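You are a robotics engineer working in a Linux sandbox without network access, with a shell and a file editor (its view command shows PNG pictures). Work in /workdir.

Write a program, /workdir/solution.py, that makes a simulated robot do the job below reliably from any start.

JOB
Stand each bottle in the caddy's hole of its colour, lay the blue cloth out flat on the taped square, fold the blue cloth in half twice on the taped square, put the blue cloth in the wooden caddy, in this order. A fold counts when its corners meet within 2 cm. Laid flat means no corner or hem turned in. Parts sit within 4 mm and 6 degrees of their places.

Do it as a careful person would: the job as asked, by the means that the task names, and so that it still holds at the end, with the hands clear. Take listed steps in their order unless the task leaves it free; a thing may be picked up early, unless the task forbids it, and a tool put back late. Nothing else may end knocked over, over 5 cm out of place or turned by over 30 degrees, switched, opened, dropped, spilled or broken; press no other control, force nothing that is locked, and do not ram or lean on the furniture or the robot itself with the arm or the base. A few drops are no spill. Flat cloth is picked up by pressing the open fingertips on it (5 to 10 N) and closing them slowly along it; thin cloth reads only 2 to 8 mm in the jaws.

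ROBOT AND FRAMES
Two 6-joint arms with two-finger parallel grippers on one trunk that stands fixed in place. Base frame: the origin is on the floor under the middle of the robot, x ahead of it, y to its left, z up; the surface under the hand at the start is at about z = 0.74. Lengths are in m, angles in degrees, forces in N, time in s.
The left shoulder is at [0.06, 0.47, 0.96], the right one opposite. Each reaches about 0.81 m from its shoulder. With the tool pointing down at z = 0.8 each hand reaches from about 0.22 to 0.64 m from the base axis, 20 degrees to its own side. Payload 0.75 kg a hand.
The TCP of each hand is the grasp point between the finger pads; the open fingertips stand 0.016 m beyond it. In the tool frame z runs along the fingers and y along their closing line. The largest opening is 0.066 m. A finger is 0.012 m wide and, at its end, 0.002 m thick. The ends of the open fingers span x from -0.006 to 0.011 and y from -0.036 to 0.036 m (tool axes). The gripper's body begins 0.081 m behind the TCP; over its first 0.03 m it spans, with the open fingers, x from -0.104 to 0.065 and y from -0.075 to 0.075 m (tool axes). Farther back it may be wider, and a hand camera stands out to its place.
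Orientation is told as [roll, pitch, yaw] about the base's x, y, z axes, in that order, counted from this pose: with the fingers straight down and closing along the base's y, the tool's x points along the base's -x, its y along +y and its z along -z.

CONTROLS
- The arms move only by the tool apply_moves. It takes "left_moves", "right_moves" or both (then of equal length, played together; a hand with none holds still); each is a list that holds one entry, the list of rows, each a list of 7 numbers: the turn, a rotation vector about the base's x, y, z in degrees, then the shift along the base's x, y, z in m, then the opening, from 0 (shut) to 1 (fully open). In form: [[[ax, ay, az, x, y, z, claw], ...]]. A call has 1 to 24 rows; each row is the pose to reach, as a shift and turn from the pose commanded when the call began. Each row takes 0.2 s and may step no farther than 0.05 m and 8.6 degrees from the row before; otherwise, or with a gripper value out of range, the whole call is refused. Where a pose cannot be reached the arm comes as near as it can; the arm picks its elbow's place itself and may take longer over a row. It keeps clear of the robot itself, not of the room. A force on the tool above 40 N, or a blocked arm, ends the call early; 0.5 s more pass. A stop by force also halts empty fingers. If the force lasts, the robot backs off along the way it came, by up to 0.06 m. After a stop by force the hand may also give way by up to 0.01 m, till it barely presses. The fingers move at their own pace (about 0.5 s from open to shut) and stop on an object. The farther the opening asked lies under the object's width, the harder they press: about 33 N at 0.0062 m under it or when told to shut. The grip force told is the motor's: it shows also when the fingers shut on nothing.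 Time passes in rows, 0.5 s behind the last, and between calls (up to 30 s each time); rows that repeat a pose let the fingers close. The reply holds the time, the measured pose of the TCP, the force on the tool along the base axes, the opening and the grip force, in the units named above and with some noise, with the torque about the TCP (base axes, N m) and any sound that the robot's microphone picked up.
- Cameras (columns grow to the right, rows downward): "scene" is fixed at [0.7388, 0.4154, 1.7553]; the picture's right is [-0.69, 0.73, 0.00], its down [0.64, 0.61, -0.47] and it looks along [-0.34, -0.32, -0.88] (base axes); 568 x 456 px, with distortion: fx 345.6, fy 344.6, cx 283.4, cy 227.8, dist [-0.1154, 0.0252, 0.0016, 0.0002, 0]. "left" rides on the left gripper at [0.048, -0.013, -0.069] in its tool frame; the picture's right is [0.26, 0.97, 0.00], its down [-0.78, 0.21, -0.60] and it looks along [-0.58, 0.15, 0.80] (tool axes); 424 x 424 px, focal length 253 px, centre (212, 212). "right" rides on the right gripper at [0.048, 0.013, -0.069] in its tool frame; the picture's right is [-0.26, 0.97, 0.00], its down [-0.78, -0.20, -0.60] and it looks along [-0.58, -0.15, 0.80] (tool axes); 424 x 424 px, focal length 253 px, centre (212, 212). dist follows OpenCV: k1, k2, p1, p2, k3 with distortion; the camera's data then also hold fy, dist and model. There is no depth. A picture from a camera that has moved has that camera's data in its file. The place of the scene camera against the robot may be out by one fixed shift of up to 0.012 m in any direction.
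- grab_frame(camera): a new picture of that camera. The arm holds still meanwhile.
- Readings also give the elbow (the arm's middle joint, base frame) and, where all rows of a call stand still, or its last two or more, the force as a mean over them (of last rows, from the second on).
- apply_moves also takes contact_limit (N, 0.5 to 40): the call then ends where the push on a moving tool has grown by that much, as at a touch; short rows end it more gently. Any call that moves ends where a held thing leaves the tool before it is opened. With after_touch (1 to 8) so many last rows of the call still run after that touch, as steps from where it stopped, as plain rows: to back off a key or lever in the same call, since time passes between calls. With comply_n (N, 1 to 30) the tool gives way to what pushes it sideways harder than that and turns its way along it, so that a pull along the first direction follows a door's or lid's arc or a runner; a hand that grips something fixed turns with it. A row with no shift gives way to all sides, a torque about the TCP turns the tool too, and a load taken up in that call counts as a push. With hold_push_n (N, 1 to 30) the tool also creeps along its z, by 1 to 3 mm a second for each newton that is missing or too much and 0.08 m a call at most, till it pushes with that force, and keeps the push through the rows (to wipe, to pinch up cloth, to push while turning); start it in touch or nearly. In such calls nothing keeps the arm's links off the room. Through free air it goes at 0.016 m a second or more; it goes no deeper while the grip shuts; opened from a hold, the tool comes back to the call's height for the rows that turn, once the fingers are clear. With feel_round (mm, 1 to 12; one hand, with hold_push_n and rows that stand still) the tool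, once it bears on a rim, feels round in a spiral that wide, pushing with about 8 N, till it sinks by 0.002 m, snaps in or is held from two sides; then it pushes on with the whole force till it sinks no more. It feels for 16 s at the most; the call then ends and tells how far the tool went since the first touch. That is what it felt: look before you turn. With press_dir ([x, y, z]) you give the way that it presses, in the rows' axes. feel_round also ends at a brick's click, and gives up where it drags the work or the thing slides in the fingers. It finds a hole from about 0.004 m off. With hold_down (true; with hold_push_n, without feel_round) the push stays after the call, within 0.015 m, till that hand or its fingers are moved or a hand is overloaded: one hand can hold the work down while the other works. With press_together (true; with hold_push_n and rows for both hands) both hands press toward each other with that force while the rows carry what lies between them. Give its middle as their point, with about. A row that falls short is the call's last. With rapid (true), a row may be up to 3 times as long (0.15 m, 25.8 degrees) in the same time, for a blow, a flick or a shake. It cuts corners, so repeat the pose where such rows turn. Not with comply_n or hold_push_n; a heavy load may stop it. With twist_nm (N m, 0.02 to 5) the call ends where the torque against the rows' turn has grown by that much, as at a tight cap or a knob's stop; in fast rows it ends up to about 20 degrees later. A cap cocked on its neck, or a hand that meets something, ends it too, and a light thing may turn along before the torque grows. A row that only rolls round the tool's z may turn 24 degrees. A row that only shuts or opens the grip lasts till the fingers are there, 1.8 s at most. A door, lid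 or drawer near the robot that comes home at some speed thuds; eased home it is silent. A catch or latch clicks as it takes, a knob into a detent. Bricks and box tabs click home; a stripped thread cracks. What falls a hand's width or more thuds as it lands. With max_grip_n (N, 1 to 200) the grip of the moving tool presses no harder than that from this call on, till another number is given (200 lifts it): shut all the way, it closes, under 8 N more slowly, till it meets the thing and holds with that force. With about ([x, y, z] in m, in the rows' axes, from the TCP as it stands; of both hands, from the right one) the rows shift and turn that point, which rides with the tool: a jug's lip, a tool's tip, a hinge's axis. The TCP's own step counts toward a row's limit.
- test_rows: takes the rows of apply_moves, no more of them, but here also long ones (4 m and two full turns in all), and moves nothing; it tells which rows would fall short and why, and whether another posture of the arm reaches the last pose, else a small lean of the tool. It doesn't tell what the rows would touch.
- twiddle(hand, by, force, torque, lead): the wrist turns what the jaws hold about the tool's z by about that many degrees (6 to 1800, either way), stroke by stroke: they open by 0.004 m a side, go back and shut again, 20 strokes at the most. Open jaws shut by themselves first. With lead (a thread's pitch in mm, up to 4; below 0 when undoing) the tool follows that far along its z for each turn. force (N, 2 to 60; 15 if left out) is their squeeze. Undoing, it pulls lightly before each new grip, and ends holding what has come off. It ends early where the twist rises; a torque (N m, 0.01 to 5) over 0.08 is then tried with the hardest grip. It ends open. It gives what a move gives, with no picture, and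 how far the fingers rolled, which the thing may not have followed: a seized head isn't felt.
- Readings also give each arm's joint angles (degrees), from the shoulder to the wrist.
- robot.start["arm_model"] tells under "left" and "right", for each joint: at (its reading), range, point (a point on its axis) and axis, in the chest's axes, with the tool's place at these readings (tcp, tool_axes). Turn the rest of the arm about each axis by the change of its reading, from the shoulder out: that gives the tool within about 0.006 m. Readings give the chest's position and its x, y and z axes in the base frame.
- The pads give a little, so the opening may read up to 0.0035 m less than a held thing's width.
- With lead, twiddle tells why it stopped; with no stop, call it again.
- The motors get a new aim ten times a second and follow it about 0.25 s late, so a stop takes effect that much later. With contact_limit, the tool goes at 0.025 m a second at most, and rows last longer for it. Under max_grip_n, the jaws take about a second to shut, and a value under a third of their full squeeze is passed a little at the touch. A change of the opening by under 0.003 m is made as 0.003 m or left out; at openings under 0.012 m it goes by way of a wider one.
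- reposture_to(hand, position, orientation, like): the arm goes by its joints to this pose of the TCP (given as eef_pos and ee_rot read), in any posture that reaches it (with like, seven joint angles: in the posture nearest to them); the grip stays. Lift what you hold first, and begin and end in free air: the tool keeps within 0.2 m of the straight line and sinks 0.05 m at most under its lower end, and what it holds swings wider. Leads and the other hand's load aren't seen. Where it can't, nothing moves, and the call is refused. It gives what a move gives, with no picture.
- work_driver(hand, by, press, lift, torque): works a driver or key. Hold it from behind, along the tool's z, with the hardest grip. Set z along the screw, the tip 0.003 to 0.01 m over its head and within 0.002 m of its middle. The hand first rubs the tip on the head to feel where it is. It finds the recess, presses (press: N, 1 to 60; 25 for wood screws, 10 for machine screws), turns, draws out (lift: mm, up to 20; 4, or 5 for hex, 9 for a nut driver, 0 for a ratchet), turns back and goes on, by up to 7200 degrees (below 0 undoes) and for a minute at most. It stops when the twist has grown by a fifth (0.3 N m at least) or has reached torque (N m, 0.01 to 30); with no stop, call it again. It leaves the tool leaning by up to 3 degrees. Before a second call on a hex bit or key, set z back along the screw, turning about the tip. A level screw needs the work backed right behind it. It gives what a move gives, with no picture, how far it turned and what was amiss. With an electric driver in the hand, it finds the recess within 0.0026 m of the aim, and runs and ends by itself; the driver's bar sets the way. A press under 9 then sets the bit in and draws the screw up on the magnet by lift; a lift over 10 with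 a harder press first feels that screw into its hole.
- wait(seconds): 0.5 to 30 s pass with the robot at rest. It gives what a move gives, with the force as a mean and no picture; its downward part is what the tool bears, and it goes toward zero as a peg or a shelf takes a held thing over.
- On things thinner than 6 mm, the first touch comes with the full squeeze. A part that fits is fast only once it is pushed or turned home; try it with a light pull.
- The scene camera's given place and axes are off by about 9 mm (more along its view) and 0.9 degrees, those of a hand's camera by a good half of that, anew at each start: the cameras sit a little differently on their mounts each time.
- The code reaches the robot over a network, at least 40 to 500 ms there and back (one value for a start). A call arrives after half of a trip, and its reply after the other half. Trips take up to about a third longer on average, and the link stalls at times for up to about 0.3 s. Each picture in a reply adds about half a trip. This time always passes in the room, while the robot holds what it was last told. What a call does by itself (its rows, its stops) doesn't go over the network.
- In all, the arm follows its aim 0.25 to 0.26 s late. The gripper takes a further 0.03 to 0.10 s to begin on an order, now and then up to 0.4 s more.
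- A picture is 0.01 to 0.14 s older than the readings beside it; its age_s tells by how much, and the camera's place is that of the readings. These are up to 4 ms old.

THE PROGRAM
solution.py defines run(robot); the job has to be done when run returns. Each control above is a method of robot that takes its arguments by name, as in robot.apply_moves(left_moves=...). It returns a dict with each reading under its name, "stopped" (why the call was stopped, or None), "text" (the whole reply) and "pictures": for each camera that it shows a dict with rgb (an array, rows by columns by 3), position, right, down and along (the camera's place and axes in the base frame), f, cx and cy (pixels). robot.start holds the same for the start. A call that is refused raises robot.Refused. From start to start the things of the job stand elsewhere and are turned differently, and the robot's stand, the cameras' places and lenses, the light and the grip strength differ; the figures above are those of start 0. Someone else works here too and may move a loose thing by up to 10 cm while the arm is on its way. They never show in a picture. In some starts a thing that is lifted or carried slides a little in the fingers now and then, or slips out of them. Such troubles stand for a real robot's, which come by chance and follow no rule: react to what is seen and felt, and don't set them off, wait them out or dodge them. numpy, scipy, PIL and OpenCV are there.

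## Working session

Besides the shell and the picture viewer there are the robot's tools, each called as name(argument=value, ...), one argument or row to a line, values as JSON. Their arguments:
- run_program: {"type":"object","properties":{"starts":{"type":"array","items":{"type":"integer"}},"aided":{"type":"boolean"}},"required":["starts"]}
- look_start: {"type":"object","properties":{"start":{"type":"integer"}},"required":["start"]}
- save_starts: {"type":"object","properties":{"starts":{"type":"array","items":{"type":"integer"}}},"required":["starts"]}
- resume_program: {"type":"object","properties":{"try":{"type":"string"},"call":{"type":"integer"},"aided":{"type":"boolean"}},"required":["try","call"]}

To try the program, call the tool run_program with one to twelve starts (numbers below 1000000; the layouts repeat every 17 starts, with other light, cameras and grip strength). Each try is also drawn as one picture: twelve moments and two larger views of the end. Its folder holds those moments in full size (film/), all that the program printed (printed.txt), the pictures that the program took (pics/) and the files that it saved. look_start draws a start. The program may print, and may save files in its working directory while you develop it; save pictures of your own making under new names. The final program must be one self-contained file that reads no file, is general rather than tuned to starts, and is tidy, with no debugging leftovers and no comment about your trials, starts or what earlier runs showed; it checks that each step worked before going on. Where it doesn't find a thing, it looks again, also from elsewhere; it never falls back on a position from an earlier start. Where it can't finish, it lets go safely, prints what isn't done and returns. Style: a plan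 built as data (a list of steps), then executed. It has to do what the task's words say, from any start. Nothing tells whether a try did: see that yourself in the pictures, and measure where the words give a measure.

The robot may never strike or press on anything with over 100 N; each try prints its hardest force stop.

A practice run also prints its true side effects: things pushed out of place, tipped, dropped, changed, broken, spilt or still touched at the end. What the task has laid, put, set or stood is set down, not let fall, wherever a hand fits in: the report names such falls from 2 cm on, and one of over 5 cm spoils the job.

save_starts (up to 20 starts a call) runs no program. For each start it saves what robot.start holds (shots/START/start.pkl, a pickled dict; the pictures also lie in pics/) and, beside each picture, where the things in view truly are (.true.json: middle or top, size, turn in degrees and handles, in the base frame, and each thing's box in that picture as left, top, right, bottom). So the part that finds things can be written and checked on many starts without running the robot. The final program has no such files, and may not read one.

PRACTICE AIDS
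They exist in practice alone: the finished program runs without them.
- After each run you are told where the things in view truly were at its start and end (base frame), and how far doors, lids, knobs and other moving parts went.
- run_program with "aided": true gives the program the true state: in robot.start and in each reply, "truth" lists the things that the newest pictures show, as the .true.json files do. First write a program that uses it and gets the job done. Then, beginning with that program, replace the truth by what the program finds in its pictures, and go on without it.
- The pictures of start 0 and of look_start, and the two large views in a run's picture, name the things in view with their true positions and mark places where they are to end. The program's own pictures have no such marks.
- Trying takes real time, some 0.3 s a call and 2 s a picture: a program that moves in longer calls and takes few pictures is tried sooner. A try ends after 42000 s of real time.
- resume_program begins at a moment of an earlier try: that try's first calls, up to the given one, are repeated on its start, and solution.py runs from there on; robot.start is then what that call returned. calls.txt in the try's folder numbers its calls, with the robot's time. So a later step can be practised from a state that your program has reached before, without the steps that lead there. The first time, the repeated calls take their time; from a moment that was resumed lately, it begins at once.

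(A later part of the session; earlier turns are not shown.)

```bash
cd /workdir; python3 -c "
import pickle, numpy as np, cv2
for cam in ['right','left']:
  ims=[]
  for i in range(12):
    s=pickle.load(open(f'shots/{i}/start.pkl','rb'))
    p=s['pictures'][cam]
    im=np.ascontiguousarray(p['rgb'][:,:,::-1])
    cv2.putText(im,str(i),(10,30),0,1,(0,0,255),2)
    print(cam,i,im.shape,p['f'],p['cx'],p['cy'],p.get('dist'), s['pictures']['scene']['f'],s['pictures']['scene'].get('dist'))
    ims.append(im)
  g=np.vstack([np.hstack(ims[k*4:k*4+4]) for k in range(3)])
  cv2.imwrite(f'tmp/h_{cam}.png',g)
"; cat shots/3/pics/000_right.true.json
```

```text
right 0 (424, 424, 3) 253.2 212.0 212.0 None 345.6 [-0.1154  0.0252  0.0016  0.0002  0.    ]
right 1 (424, 424, 3) 253.2 212.0 212.0 None 376.9 [-0.1154  0.0252  0.0016  0.0002  0.    ]
right 2 (424, 424, 3) 253.2 212.0 212.0 None 394.6 [-0.1154  0.0252  0.0016  0.0002  0.    ]
right 3 (424, 424, 3) 253.2 212.0 212.0 None 363.0 [-0.1154  0.0252  0.0016  0.0002  0.    ]
right 4 (424, 424, 3) 253.2 212.0 212.0 None 453.0 [-0.1154  0.0252  0.0016  0.0002  0.    ]
right 5 (424, 424, 3) 253.2 212.0 212.0 None 547.9 [-0.1154  0.0252  0.0016  0.0002  0.    ]
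right 6 (424, 424, 3) 253.2 212.0 212.0 None 491.8 [-0.1154  0.0252  0.0016  0.0002  0.    ]
right 7 (424, 424, 3) 253.2 212.0 212.0 None 435.3 [-0.1154  0.0252  0.0016  0.0002  0.    ]
right 8 (424, 424, 3) 253.2 212.0 212.0 None 377.5 [-0.1154  0.0252  0.0016  0.0002  0.    ]
right 9 (424, 424, 3) 253.2 212.0 212.0 None 331.5 [-0.1154  0.0252  0.0016  0.0002  0.    ]
right 10 (424, 424, 3) 253.2 212.0 212.0 None 547.9 [-0.1154  0.0252  0.0016  0.0002  0.    ]
right 11 (424, 424, 3) 253.2 212.0 212.0 None 352.4 [-0.1154  0.0252  0.0016  0.0002  0.    ]
left 0 (424, 424, 3) 253.2 212.0 212.0 None 345.6 [-0.1154  0.0252  0.0016  0.0002  0.    ]
left 1 (424, 424, 3) 253.2 212.0 212.0 None 376.9 [-0.1154  0.0252  0.0016  0.0002  0.    ]
left 2 (424, 424, 3) 253.2 212.0 212.0 None 394.6 [-0.1154  0.0252  0.0016  0.0002  0.    ]
left 3 (424, 424, 3) 253.2 212.0 212.0 None 363.0 [-0.1154  0.0252  0.0016  0.0002  0.    ]
left 4 (424, 424, 3) 253.2 212.0 212.0 None 453.0 [-0.1154  0.0252  0.0016  0.0002  0.    ]
left 5 (424, 424, 3) 253.2 212.0 212.0 None 547.9 [-0.1154  0.0252  0.0016  0.0002  0.    ]
left 6 (424, 424, 3) 253.2 212.0 212.0 None 491.8 [-0.1154  0.0252  0.0016  0.0002  0.    ]
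left 7 (424, 424, 3) 253.2 212.0 212.0 None 435.3 [-0.1154  0.0252  0.0016  0.0002  0.    ]
left 8 (424, 424, 3) 253.2 212.0 212.0 None 377.5 [-0.1154  0.0252  0.0016  0.0002  0.    ]
left 9 (424, 424, 3) 253.2 212.0 212.0 None 331.5 [-0.1154  0.0252  0.0016  0.0002  0.    ]
left 10 (424, 424, 3) 253.2 212.0 212.0 None 547.9 [-0.1154  0.0252  0.0016  0.0002  0.    ]
left 11 (424, 424, 3) 253.2 212.0 212.0 None 352.4 [-0.1154  0.0252  0.0016  0.0002  0.    ]
{"time_s": 0.0, "things": [{"name": "white squeeze bottle", "centre": [0.279, -0.382, 0.794], "size": [0.034, 0.034, 0.108], "yaw": -180.0, "tilt": 0, "foot_top_z": [0.74, 0.848]}, {"name": "violet squeeze bottle", "centre": [0.289, -0.243, 0.794], "size": [0.034, 0.034, 0.108], "yaw": 179.0, "tilt": 0, "foot_top_z": [0.74, 0.848]}, {"name": "teal squeeze bottle", "centre": [0.269, -0.492, 0.794], "size": [0.034, 0.034, 0.108], "yaw": 163.0, "tilt": 0, "foot_top_z": [0.74, 0.848]}, {"name": "black squeeze bottle", "centre": [0.28, -0.326, 0.794], "size": [0.034, 0.034, 0.108], "yaw": 83.0, "tilt": 0, "foot_top_z": [0.74, 0.848]}, {"name": "blue cloth", "centre": [0.623, 0.334, 0.756], "corners": [[0.69, 0.288, 0.743], [0.701, 0.384, 0.749], [0.522, 0.42, 0.741], [0.523, 0.306, 0.772]], "top_z": 0.796, "own_corners": [[0.648, 0.353, 0.741], [0.702, 0.3, 0.742], [0.635, 0.268, 0.743], [0.522, 0.42, 0.741]], "lies_open": 0.35}, {"name": "taped square", "top": [0.432, 0.0, 0.74], "size": [0.38, 0.34], "yaw": -90.0}, {"name": "wooden caddy", "top": [0.475, -0.35, 0.745], "size": [0.226, 0.169], "yaw": -90.0}, {"name": "wooden caddy", "centre": [0.447, -0.35, 0.756], "size": [0.236, 0.236, 0.032], "yaw": -90.0, "tilt": 0, "foot_top_z": [0.74, 0.772], "box": [58, 0, 340, 192]}, {"name": "yellow t-shirt", "centre": [0.367, 0.338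, 0.762], "corners": [[0.398, 0.232, 0.75], [0.483, 0.394, 0.745], [0.349, 0.449, 0.755], [0.272, 0.335, 0.756]], "top_z": 0.805, "own_corners": [[0.344, 0.389, 0.743], [0.373, 0.334, 0.742], [0.305, 0.306, 0.741], [0.482, 0.382, 0.741]], "lies_open": 0.22, "neck": [0.402, 0.293, 0.742]}, {"name": "folded yellow t-shirt", "centre": [0.755, -0.113, 0.771], "size": [0.189, 0.229, 0.021], "yaw": -89.0, "tilt": 0, "foot_top_z": [0.761, 0.782], "box": [357, 198, 424, 287]}, {"name": "folded yellow t-shirt", "centre": [0.753, -0.11, 0.75], "size": [0.189, 0.229, 0.021], "yaw": -91.0, "tilt": 0, "foot_top_z": [0.738, 0.762], "box": [353, 239, 362, 272]}]}
```

View /workdir/tmp/h_right.png

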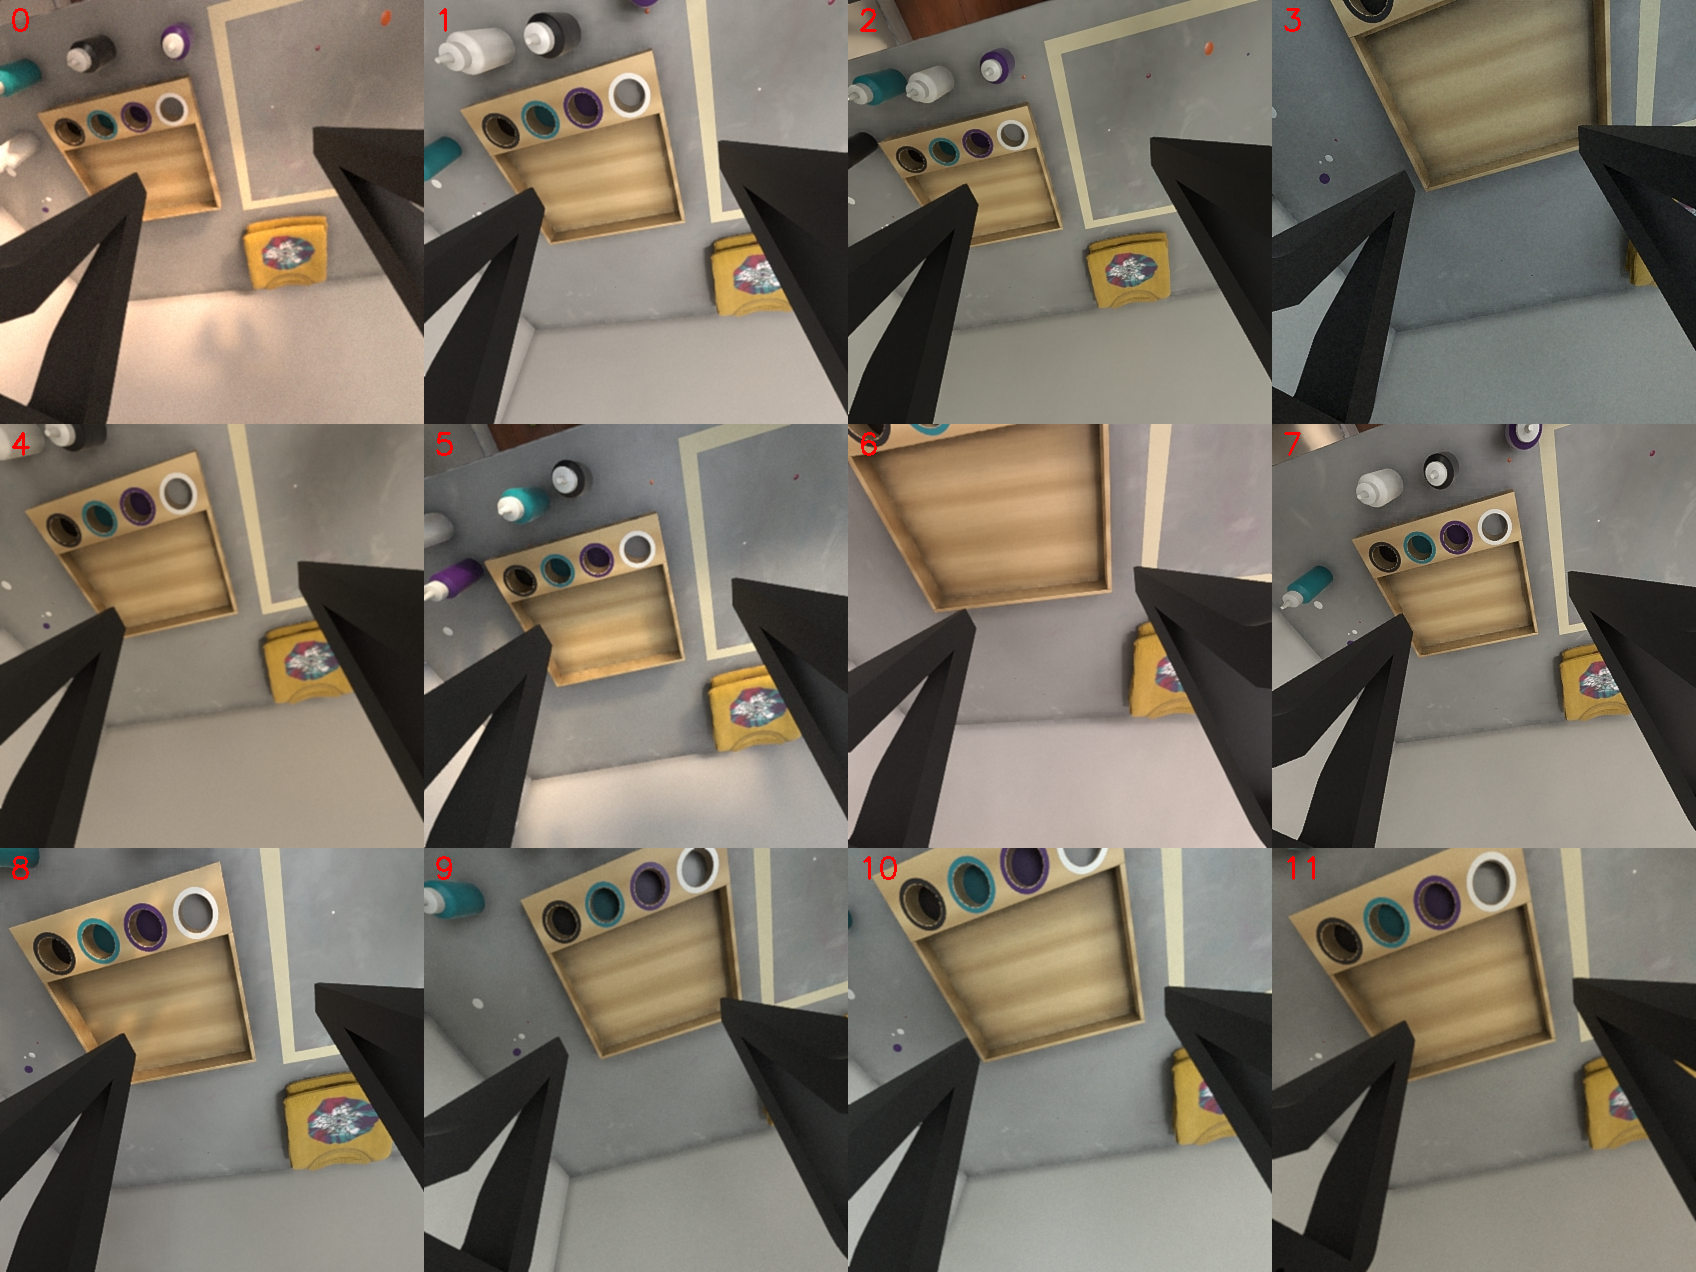

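```bash
cd /workdir; cat > solution.py <<'EOF'
import numpy as np, time, pickle, os
from scipy.spatial.transform import Rotation as Rot

def run(robot):
    print([a for a in dir(robot) if not a.startswith('_')])
    s = robot.start
    print(s.keys())
    t0=time.time()
    rows=[[0,0,0,0.02*i/1,0.04*i,0,1] for i in range(1,6)]
    r = robot.apply_moves(left_moves=[rows])
    print(time.time()-t0, r.keys(), list(r['pictures'].keys()) if 'pictures' in r else None)
    print(r['text'])
    t0=time.time()
    r = robot.grab_frame(camera='left')
    print(time.time()-t0, r.keys(), list(r['pictures'].keys()))
    print(r['text'])
    print(r.get('truth'))
    t0=time.time()
    r = robot.wait(seconds=1)
    print(time.time()-t0, r.keys())
    print(r['text'])
    t0=time.time()
    rows=[[0,0,0,0.3,0.0,-0.2,1]]
    r = robot.test_rows(left_moves=[rows])
    print(time.time()-t0, r.keys())
    print(r['text'])
    t0=time.time()
    rows=[[0,5*i,0,0.02*i,0.005*i,0,1] for i in range(1,7)]
    rows2=[[0,5*i,0,-0.005*i,-0.03*i,0,1] for i in range(1,7)]
    r = robot.apply_moves(left_moves=[rows],right_moves=[rows2])
    print(time.time()-t0)
    print(r['text'])
    for c in ('left','right','scene'):
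        t0=time.time()
        r = robot.grab_frame(camera=c)
        print(time.time()-t0)
    t0=time.time()
    r = robot.wait(seconds=10)
    print(time.time()-t0)
    print(r['text'])
EOF
```

```text
(no output)
```

run_program(
  starts=[0],
  aided=true,
)

```text
start 0: the program ran to its end; ended at 16 s after 9 calls; force stops 0; side effects: none; picture: runs/002_start0/film.png
truly, at the start (base frame, m): white squeeze bottle middle [0.373, -0.534, 0.794], turned 179.0 degrees; violet squeeze bottle middle [0.285, -0.23, 0.794], turned 158.0 degrees; teal squeeze bottle middle [0.278, -0.46, 0.794], turned 123.0 degrees; black squeeze bottle middle [0.276, -0.34, 0.794], turned 120.0 degrees; blue cloth middle [0.598, 0.306, 0.754], its own corners [[0.627, 0.316, 0.741], [0.674, 0.26, 0.743], [0.549, 0.376, 0.774], [0.543, 0.421, 0.741]], 31% lying open; taped square top [0.432, 0.0, 0.74], turned -90.0 degrees; wooden caddy top [0.475, -0.35, 0.745], turned -90.0 degrees; yellow t-shirt middle [0.367, 0.338, 0.762], its own corners (two of the hem, then the upper outer ends) [[0.344, 0.389, 0.743], [0.373, 0.334, 0.742], [0.305, 0.306, 0.741], [0.482, 0.382, 0.741]], the middle of its top edge [0.402, 0.293, 0.742], 22% lying open; wooden caddy middle [0.447, -0.35, 0.756], turned -90.0 degrees
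truly, at the end (base frame, m): white squeeze bottle middle [0.373, -0.534, 0.794], turned 179.0 degrees; violet squeeze bottle middle [0.285, -0.23, 0.794], turned 158.0 degrees; teal squeeze bottle middle [0.278, -0.46, 0.794], turned 123.0 degrees; black squeeze bottle middle [0.276, -0.34, 0.794], turned 120.0 degrees; blue cloth middle [0.598, 0.306, 0.754], its own corners [[0.627, 0.316, 0.741], [0.674, 0.26, 0.743], [0.549, 0.376, 0.774], [0.543, 0.421, 0.741]], 31% lying open; taped square top [0.432, 0.0, 0.74], turned -90.0 degrees; wooden caddy top [0.475, -0.35, 0.745], turned -90.0 degrees; yellow t-shirt middle [0.367, 0.338, 0.762], its own corners (two of the hem, then the upper outer ends) [[0.344, 0.389, 0.743], [0.373, 0.334, 0.742], [0.305, 0.306, 0.741], [0.482, 0.382, 0.741]], the middle of its top edge [0.402, 0.293, 0.742], 22% lying open; canvas post middle [0.492, 0.506, 0.766], turned 180.0 degrees; hand knob middle [0.544, 0.506, 0.76], turned 180.0 degrees; canvas post middle [0.442, 0.506, 0.766], turned 180.0 degrees; canvas post middle [0.392, 0.506, 0.766], turned 180.0 degrees; steel ball middle [0.542, 0.554, 0.76], turned 180.0 degrees; steel ball middle [0.492, 0.554, 0.76], turned 180.0 degrees; parts board middle [0.442, 0.53, 0.746], turned -90.0 degrees; steel ball middle [0.442, 0.554, 0.76], turned 180.0 degrees
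185, 0.409, 1.2321]
right_eef_pos: [0.3032, -0.1832, 1.0831]
right_ee_rot: [-0.3, 0.3, 0.1]
right_force: [-1.0, -1.4, -2.2]
right_mean force: [-1.51, -2.11, -1.96]
right_torque: [0.13, -0.05, -0.01]
right_opening: 0.066
right_grip_force: 0.1
right_joint angles: [49.7, 3.7, 0.0, 81.1, 0.1, 95.7, 49.6]
right_elbow: [0.111, -0.4101, 1.2561]
chest position: [0.0002, -0.0001, 0.9602]
chest axes: [[1.0, 0.0, 0.0], [0.0, 1.0, 0.0], [0.0, 0.0, 1.0]]
0.46861743927001953 dict_keys(['stopped', 'text', 'left hand would fall short', 'truth', 'pictures'])
left hand would fall short: row 1 (row 1: joint 2 at its end (1 is at the shoulder); short by 0.143 m and 0.0 degrees; no clear posture reaches the last pose from here)
5.390457391738892
t: 4.9
left_eef_pos: [0.5344, 0.2994, 0.9861]
left_ee_rot: [-1.3, 18.3, -0.2]
left_force: [-21.8, 6.2, -11.1]
left_torque: [-0.78, -2.56, 0.3]
left_opening: 0.066
left_grip_force: 0.0
left_joint angles: [17.2, 51.6, 0.0, 23.7, 7.6, 121.7, 20.2]
left_elbow: [0.3199, 0.389, 1.1]
left hand out of reach, approached as far as the arm can: row 5 (row 5: joint 5 at its end (1 is at the shoulder); short by 0.018 m and 4.0 degrees)
right_eef_pos: [0.2816, -0.3292, 1.0824]
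right_ee_rot: [-0.2, 25.4, -0.3]
right_force: [5.8, 3.3, 1.7]
right_torque: [0.04, -0.17, -0.04]
right_opening: 0.066
right_grip_force: 0.1
right_joint angles: [24.7, -4.0, 0.0, 94.2, 11.2, 112.9, 27.2]
right_elbow: [0.095, -0.454, 1.2631]
left joints allow a turn about the tool's z of: [190.0, -150.0]
right joints allow a turn about the tool's z of: [140.0, -200.0]
chest position: [0.0002, -0.0001, 0.9602]
chest axes: [[1.0, 0.0, 0.0], [0.0, 1.0, 0.0], [0.0, 0.0, 1.0]]
1.1344592571258545
1.1061768531799316
2.0603790283203125
38.574382066726685
t: 15.8
left_eef_pos: [0.5382, 0.2984, 0.9822]
left_ee_rot: [-1.5, 17.9, -0.1]
left_force: [-14.6, 3.3, -11.2]
left_mean force: [-18.05, 4.55, -11.35]
left_torque: [-1.09, -3.27, 0.47]
left_opening: 0.066
left_grip_force: 0.1
left_joint angles: [17.1, 52.8, 0.0, 22.1, 7.8, 121.6, 20.3]
left_elbow: [0.323, 0.3891, 1.094]
right_eef_pos: [0.2798, -0.3308, 1.0827]
right_ee_rot: [-0.2, 25.8, -0.4]
right_force: [4.6, 2.2, 0.6]
right_mean force: [4.99, 2.8, 0.98]
right_torque: [-0.01, -0.07, -0.06]
right_opening: 0.066
right_grip_force: 0.1
right_joint angles: [24.4, -4.3, 0.0, 94.5, 11.3, 113.2, 27.0]
right_elbow: [0.094, -0.455, 1.2639]
chest position: [0.0002, -0.0001, 0.9602]
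chest axes: [[1.0, 0.0, 0.0], [0.0, 1.0, 0.0], [0.0, 0.0, 1.0]]
```

```bash
cd /workdir; ls -R runs | head -50; cat runs/002_start0/calls.txt; head -c 6000 runs/002_start0/printed.txt
```

```text
runs:
002_start0

runs/002_start0:
calls.txt
film
film.png
pics
printed.txt
solution.py

runs/002_start0/film:
00_0s.png
01_0s.png
02_5s.png
03_5s.png
04_5s.png
05_5s.png
06_5s.png
07_16s.png
08_16s.png
09_16s.png
10_16s.png
11_16s.png

runs/002_start0/pics:
000_left.json
000_left.png
000_right.json
000_right.png
000_scene.json
000_scene.png
002_left.json
002_left.png
006_left.json
006_left.png
007_right.json
007_right.png
009_scene.json
009_scene.png
1 1.6 s apply_moves
2 1.7 s grab_frame
3 3.2 s wait
4 3.3 s test_rows
5 4.9 s apply_moves
6 5.0 s grab_frame
7 5.1 s grab_frame
8 5.2 s grab_frame
9 15.8 s wait
['Refused', 'start']
dict_keys(['stopped', 'text', 't', 'left_eef_pos', 'left_ee_rot', 'left_force', 'left_torque', 'left_opening', 'left_grip_force', 'left_joint angles', 'left_elbow', 'right_eef_pos', 'right_ee_rot', 'right_force', 'right_torque', 'right_opening', 'right_grip_force', 'right_joint angles', 'right_elbow', 'chest position', 'chest axes', 'truth', 'pictures', 'arm_model'])
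5.565850019454956 dict_keys(['stopped', 'text', 't', 'left_eef_pos', 'left_ee_rot', 'left_force', 'left_torque', 'left_opening', 'left_grip_force', 'left_joint angles', 'left_elbow', 'right_eef_pos', 'right_ee_rot', 'right_force', 'right_torque', 'right_opening', 'right_grip_force', 'right_joint angles', 'right_elbow', "left joints allow a turn about the tool's z of", 'chest position', 'chest axes', 'truth', 'pictures']) []
t: 1.6
left_eef_pos: [0.4434, 0.2808, 0.9774]
left_ee_rot: [0.8, 1.7, -0.1]
left_force: [9.4, -4.1, 1.2]
left_torque: [0.11, 0.19, 0.03]
left_opening: 0.066
left_grip_force: 0.0
left_joint angles: [26.3, 16.0, 0.0, 84.6, 0.0, 81.4, 26.1]
left_elbow: [0.1851, 0.4079, 1.2319]
right_eef_pos: [0.3032, -0.1832, 1.0829]
right_ee_rot: [-0.3, 0.3, 0.1]
right_force: [-1.5, -2.4, -2.5]
right_torque: [0.12, -0.08, 0.01]
right_opening: 0.066
right_grip_force: 0.1
right_joint angles: [49.7, 3.7, 0.0, 81.1, 0.1, 95.7, 49.6]
right_elbow: [0.111, -0.4101, 1.2561]
left joints allow a turn about the tool's z of: [200.0, -150.0]
chest position: [0.0002, -0.0001, 0.9602]
chest axes: [[1.0, 0.0, 0.0], [0.0, 1.0, 0.0], [0.0, 0.0, 1.0]]
1.087890625 dict_keys(['stopped', 'text', 'taken', 'truth', 'pictures']) ['left']
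taken
[{'name': 'white squeeze bottle', 'centre': [0.373, -0.534, 0.794], 'size': [0.034, 0.034, 0.108], 'yaw': 179.0, 'tilt': 0, 'foot_top_z': [0.74, 0.848]}, {'name': 'violet squeeze bottle', 'centre': [0.285, -0.23, 0.794], 'size': [0.034, 0.034, 0.108], 'yaw': 158.0, 'tilt': 0, 'foot_top_z': [0.74, 0.848]}, {'name': 'teal squeeze bottle', 'centre': [0.278, -0.46, 0.794], 'size': [0.034, 0.034, 0.108], 'yaw': 123.0, 'tilt': 0, 'foot_top_z': [0.74, 0.848]}, {'name': 'black squeeze bottle', 'centre': [0.276, -0.34, 0.794], 'size': [0.034, 0.034, 0.108], 'yaw': 120.0, 'tilt': 0, 'foot_top_z': [0.74, 0.848]}, {'name': 'blue cloth', 'centre': [0.598, 0.306, 0.754], 'corners': [[0.63, 0.215, 0.745], [0.686, 0.298, 0.746], [0.543, 0.421, 0.741], [0.49, 0.329, 0.748]], 'top_z': 0.79, 'own_corners': [[0.627, 0.316, 0.741], [0.674, 0.26, 0.743], [0.549, 0.376, 0.774], [0.543, 0.421, 0.741]], 'lies_open': 0.31}, {'name': 'taped square', 'top': [0.432, 0.0, 0.74], 'size': [0.38, 0.34], 'yaw': -90.0}, {'name': 'wooden caddy', 'top': [0.475, -0.35, 0.745], 'size': [0.226, 0.169], 'yaw': -90.0}, {'name': 'yellow t-shirt', 'centre': [0.367, 0.338, 0.762], 'corners': [[0.398, 0.232, 0.75], [0.484, 0.393, 0.745], [0.349, 0.449, 0.755], [0.272, 0.334, 0.756]], 'top_z': 0.805, 'own_corners': [[0.344, 0.389, 0.743], [0.373, 0.334, 0.742], [0.305, 0.306, 0.741], [0.482, 0.382, 0.741]], 'lies_open': 0.22, 'neck': [0.402, 0.293, 0.742]}, {'name': 'canvas post', 'centre': [0.442, 0.506, 0.766], 'size': [0.018, 0.018, 0.045], 'yaw': 180.0, 'tilt': 0, 'foot_top_z': [0.744, 0.789]}, {'name': 'canvas post', 'centre': [0.492, 0.506, 0.766], 'size': [0.018, 0.018, 0.045], 'yaw': 180.0, 'tilt': 0, 'foot_top_z': [0.744, 0.789]}, {'name': 'canvas post', 'centre': [0.392, 0.506, 0.766], 'size': [0.018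, 0.018, 0.045], 'yaw': 180.0, 'tilt': 0, 'foot_top_z': [0.744, 0.789]}, {'name': 'canvas post', 'centre': [0.342, 0.506, 0.766], 'size': [0.018, 0.018, 0.045], 'yaw': 180.0, 'tilt': 0, 'foot_top_z': [0.744, 0.789]}, {'name': 'hand knob', 'centre': [0.544, 0.506, 0.76], 'size': [0.03, 0.03, 0.014], 'yaw': 180.0, 'tilt': 0, 'foot_top_z': [0.753, 0.767]}, {'name': 'parts board', 'centre': [0.442, 0.53, 0.746], 'size': [0.09, 0.25, 0.013], 'yaw': -90.0, 'tilt': 0, 'foot_top_z': [0.74, 0.753]}, {'name': 'steel ball', 'centre': [0.442, 0.554, 0.76], 'size': [0.019, 0.019, 0.019], 'yaw': 180.0, 'tilt': 0, 'foot_top_z': [0.751, 0.77]}, {'name': 'steel ball', 'centre': [0.492, 0.554, 0.76], 'size': [0.019, 0.019, 0.019], 'yaw': 180.0, 'tilt': 0, 'foot_top_z': [0.751, 0.77]}]
5.220611095428467 dict_keys(['stopped', 'text', 't', 'left_eef_pos', 'left_ee_rot', 'left_force', 'left_mean force', 'left_torque', 'left_opening', 'left_grip_force', 'left_joint angles', 'left_elbow', 'right_eef_pos', 'right_ee_rot', 'right_force', 'right_mean force', 'right_torque', 'right_opening', 'right_grip_force', 'right_joint angles', 'right_elbow', 'chest position', 'chest axes', 'truth', 'pictures'])
t: 3.2
left_eef_pos: [0.4437, 0.2816, 0.9776]
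left_ee_rot: [0.8, 1.8, -0.1]
left_force: [9.2, -4.0, 1.1]
left_mean force: [8.93, -4.89, 1.19]
left_torque: [0.16, 0.16, -0.02]
left_opening: 0.066
left_grip_force: 0.1
left_joint angles: [26.1, 15.9, 0.0, 84.7, 0.1, 81.4, 25.9]
left_elbow: [0.185, 0.409, 1.2321]
right_eef_pos: [0.3032, -0.1832, 1.0831]
right_ee_rot: [-0.3, 0.3, 0.1]
right_force: [-1.0, -1.4, -2.2]
right_mean force: [-1.51, -2.11, -1.96]
right_torque: [0.13, -0.05, -0.01]
right_opening: 0.066
right_grip_force: 0.1
right_joint angles: [49.7, 3.7, 0.0, 81.1, 0.1, 95.7, 49.6]
right_elbow: [0.111, -0.4101, 1.2561]
chest position: [0.0002, -0.0001, 0.9602]
chest axes: [[1.0, 0.0, 0.0], [0.0, 1.0, 0.0], [0.0, 0.0, 1.0]]
0.46861743927001953 dict_keys(['stopped', 'text', 'left hand would fall short', 'truth', 'pictures'])
left hand would fall short: row 1 (row 1: joint 2 at its end (1 is at the shoulder); short by 0.143 m and 0.0 degrees; no clear posture reaches the last pose from here)
5.390457391738892
t: 4.9
left_eef_pos: [0.5344, 0.2994, 0.9861]
left_ee_rot: [-1.3, 18.3, -0.2]
left_force: [-21.8, 6.2, -11.1]
left_torque: [-0.78, -2.56, 0.3]
left_opening: 0.066
left_grip_force: 0.0
left_joint angles: [17.2, 51.6, 0.0, 23.7, 7.6, 121.7, 20.2]
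left_elbow: [0.3199, 0.389, 1.1]
left hand out of reach, approached as far as the arm can: row 5 (row 5: joint 5
```

View /workdir/runs/002_start0/film.png

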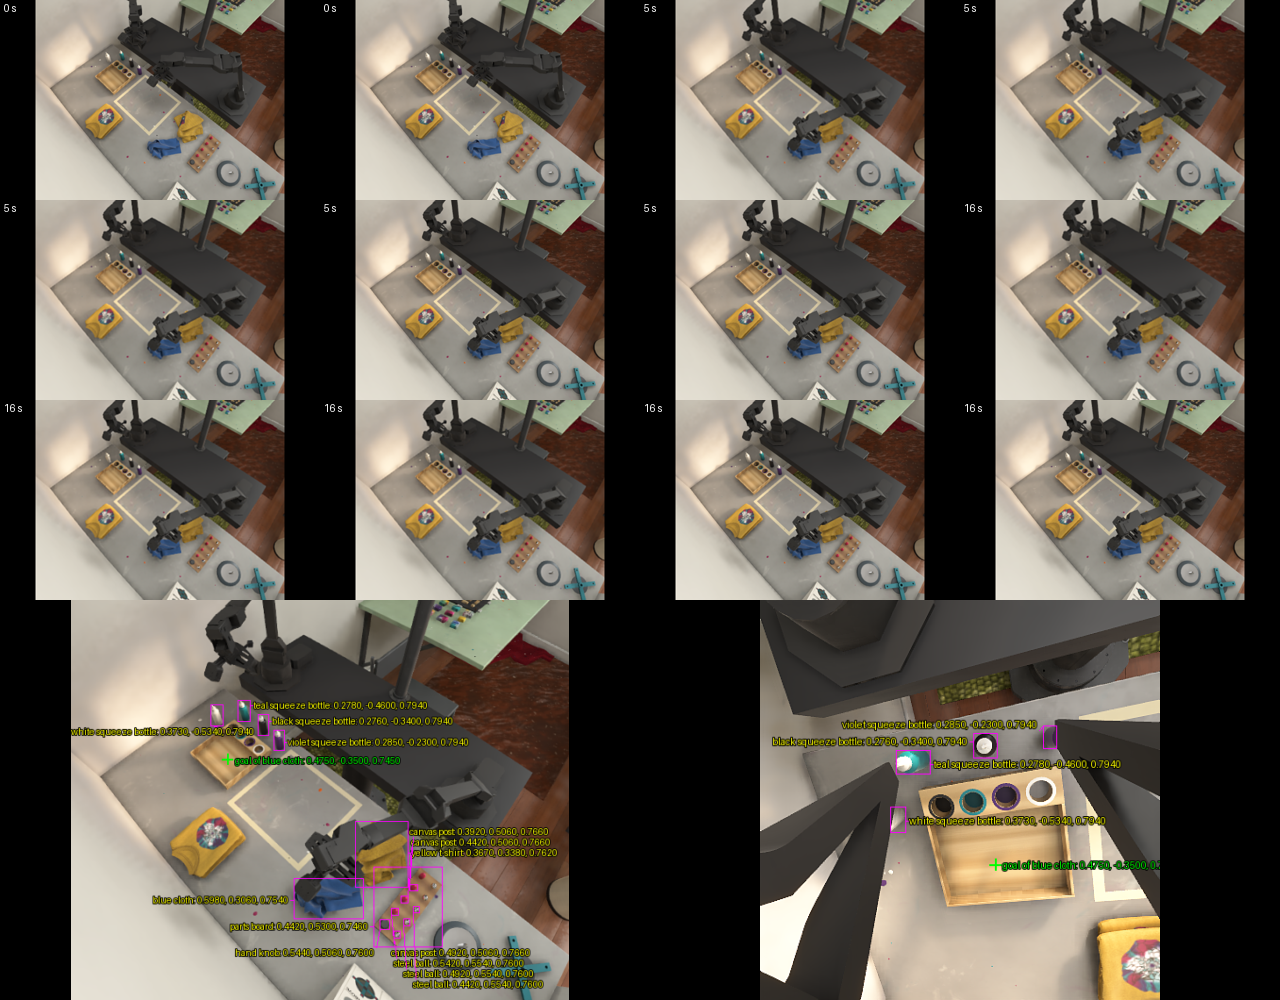

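```bash
mkdir -p /workdir/dev && cd /workdir/dev && cat > lib0.py <<'EOF'
import numpy as np, time, pickle, os, cv2
from scipy.spatial.transform import Rotation as Rot, Slerp

R0 = np.diag([-1.0, 1.0, -1.0])
HANDS = ('left', 'right')
SIDE = {'left': 1, 'right': -1}
TABLE = 0.74

def rot(axis, deg):
    return Rot.from_rotvec(np.radians(deg) * np.asarray(axis, float) / np.linalg.norm(axis)).as_matrix()

def tool(yaw=0.0, lean=0.0, roll=0.0):
    """fingers down, facing yaw, fingertips swung forward by lean"""
    return rot((0, 0, 1), yaw) @ rot((0, 1, 0), -lean) @ rot((1, 0, 0), roll) @ R0

def from_rpy(rpy):
    return Rot.from_euler('xyz', rpy, degrees=True).as_matrix() @ R0

def to_rpy(R):
    return Rot.from_matrix(R @ R0.T).as_euler('xyz', degrees=True)

def angle_between(A, B):
    return np.degrees(Rot.from_matrix(A @ B.T).magnitude())

class Bot:
    def __init__(self, robot):
        self.robot = robot
        self.last = robot.start
        self.truth = robot.start.get('truth')
        self.cmd = {h: self.pose(h) for h in HANDS}
        self.claw = {h: min(1.0, robot.start[h + '_opening'] / 0.066) for h in HANDS}
        self.n = 0
        self.log = []
    def pose(self, h):
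        return np.array(self.last[h + '_eef_pos']), from_rpy(self.last[h + '_ee_rot'])
    def note(self, r, tag=''):
        self.n += 1
        if 'left_eef_pos' in r: self.last = r
        if 'truth' in r: self.truth = r['truth']
    def show(self, tag, hands=HANDS):
        r = self.last
        for h in hands:
            print(f"[{self.n} t={r['t']}] {tag} {h} pos {r[h+'_eef_pos']} cmd {np.round(self.cmd[h][0],4)} rot {r[h+'_ee_rot']} F {r[h+'_force']} op {r[h+'_opening']} gf {r[h+'_grip_force']} q {r[h+'_joint angles']} stop {r['stopped']}")
        extra = [l for l in r['text'].split('\n') if not any(l.startswith(p) for p in ('t:', 'left_', 'right_', 'chest', 'left joints', 'right joints'))]
        if extra: print('    ', extra)
    def thing(self, name):
        return [t for t in self.truth if t['name'] == name]
    def shot(self, cam):
        r = self.robot.grab_frame(camera=cam)
        self.note(r)
        p = r['pictures'][cam]
        self.log.append(dict(n=self.n, cam=cam, pic=p, truth=r.get('truth'), state={k: v for k, v in self.last.items() if k not in ('pictures', 'truth', 'text')}))
        return p
    def save(self):
        pickle.dump(self.log, open('log.pkl', 'wb'))
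    def play(self, paths, **kw):
        """paths: hand -> list of (p,R,claw) rows, absolute"""
        n = max(len(v) for v in paths.values())
        paths = {h: v + [v[-1]] * (n - len(v)) for h, v in paths.items()}
        for k in range(0, n, 24):
            args = {}
            for h, v in paths.items():
                p0, Q0 = self.cmd[h]
                args[h + '_moves'] = [[[*np.degrees(Rot.from_matrix(R @ Q0.T).as_rotvec()).tolist(), *(p - p0).tolist(), float(c)] for p, R, c in v[k:k + 24]]]
            r = self.robot.apply_moves(**args, **kw)
            self.note(r)
            for h, v in paths.items():
                p, R, c = v[k:k + 24][-1]
                self.cmd[h] = (np.array(p), R); self.claw[h] = c
            if r['stopped'] or 'out of reach' in r['text'] or 'hold_push_n' in kw:
                for h in paths: self.cmd[h] = (self.pose(h)[0], self.cmd[h][1] if 'hold_push_n' in kw else self.pose(h)[1])
                if r['stopped']: break
        return r
    def line(self, a, b, n):
        sl = Slerp([0, 1], Rot.from_matrix([a[1], b[1]]))
        return [(a[0] + (b[0] - a[0]) * s, sl(s).as_matrix(), a[2] + (b[2] - a[2]) * s) for s in np.arange(1, n + 1) / n]
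    def move(self, *legs, **kw):
        """each leg: dict(left=(p,R,claw), right=..., step=, n=)"""
        hands = {h for l in legs for h in l if h in HANDS}
        cur = {h: (*self.cmd[h], self.claw[h]) for h in hands}
        paths = {h: [] for h in hands}
        for l in legs:
            goal = {}
            for h in hands:
                g = tuple(l.get(h, ())) + (None,) * 3
                goal[h] = tuple(cur[h][i] if g[i] is None else (np.asarray(g[i], float) if i < 2 else g[i]) for i in range(3))
            n = l.get('n', 1)
            for h in hands:
                n = max(n, int(np.ceil(np.linalg.norm(goal[h][0] - cur[h][0]) / l.get('step', 0.045))), int(np.ceil(angle_between(goal[h][1], cur[h][1]) / l.get('turn', 8.4))))
            for h in hands:
                paths[h] += self.line(cur[h], goal[h], n)
            cur = goal
        return self.play(paths, **kw)

def facing(h, p):
    return np.degrees(np.arctan2(p[1] - 0.47 * SIDE[h], p[0] - 0.06))
EOF
cat > e1.py <<'EOF'
def run(robot):
    b = Bot(robot)
    try:
        c = b.thing('blue cloth')[0]
        P = np.array(c['own_corners'][3]); M = np.array(c['centre'])
        d = (M - P); d[2] = 0; d /= np.linalg.norm(d)
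        g = P + 0.02 * d
        b.move(dict(left=((0.42, 0.33, 0.95), tool(0, -20)), right=((0.35,-0.25,1.0),tool(20,20))))
        b.show('look'); b.shot('left')
        yaw = np.degrees(np.arctan2(d[1], d[0]))
        R = tool(yaw, 0)
        b.move(dict(left=((g[0], g[1], 0.85), R, 0.5)), dict(left=((g[0], g[1], 0.785),)))
        b.show('hover', ['left']); b.shot('left')
        b.move(dict(left=((g[0], g[1], 0.73),), step=0.005), contact_limit=5)
        b.show('touch', ['left'])
        b.move(dict(left=(None, None, 0), n=6), dict(left=(), n=2), hold_push_n=7)
        b.show('pinched', ['left']); b.shot('left')
        b.move(dict(left=((g[0], g[1], 0.9),), step=0.03))
        b.show('lift', ['left']); b.shot('left'); b.shot('scene'); print(b.thing('blue cloth'))
        b.move(dict(left=((0.5, 0.3, 1.15), tool(-30, 30))), dict(left=((0.43, 0.05, 1.17), tool(-50, 45)), right=((0.35,-0.2,0.95),tool(45,45))))
        b.show('hang'); b.shot('scene'); b.shot('right'); b.shot('left'); print(b.thing('blue cloth'))
        t0=time.time()
        b.note(robot.wait(seconds=1)); print('wait took', time.time()-t0); b.shot('right'); print(b.thing('blue cloth'))
        b.move(dict(left=((0.43, 0.05, 1.05), tool(-50, 40))), dict(left=((0.32, 0.15, 0.775), tool(-50, 20)), step=0.03), dict(left=(None, None, 1), n=3), dict(left=((0.3, 0.17, 1.0), tool(-45, -5))))
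        b.show('laid'); b.shot('scene'); b.shot('left'); print(b.thing('blue cloth'))
    finally:
        b.save()
EOF
cat lib0.py e1.py > ../solution.py
```

```text
(no output)
```

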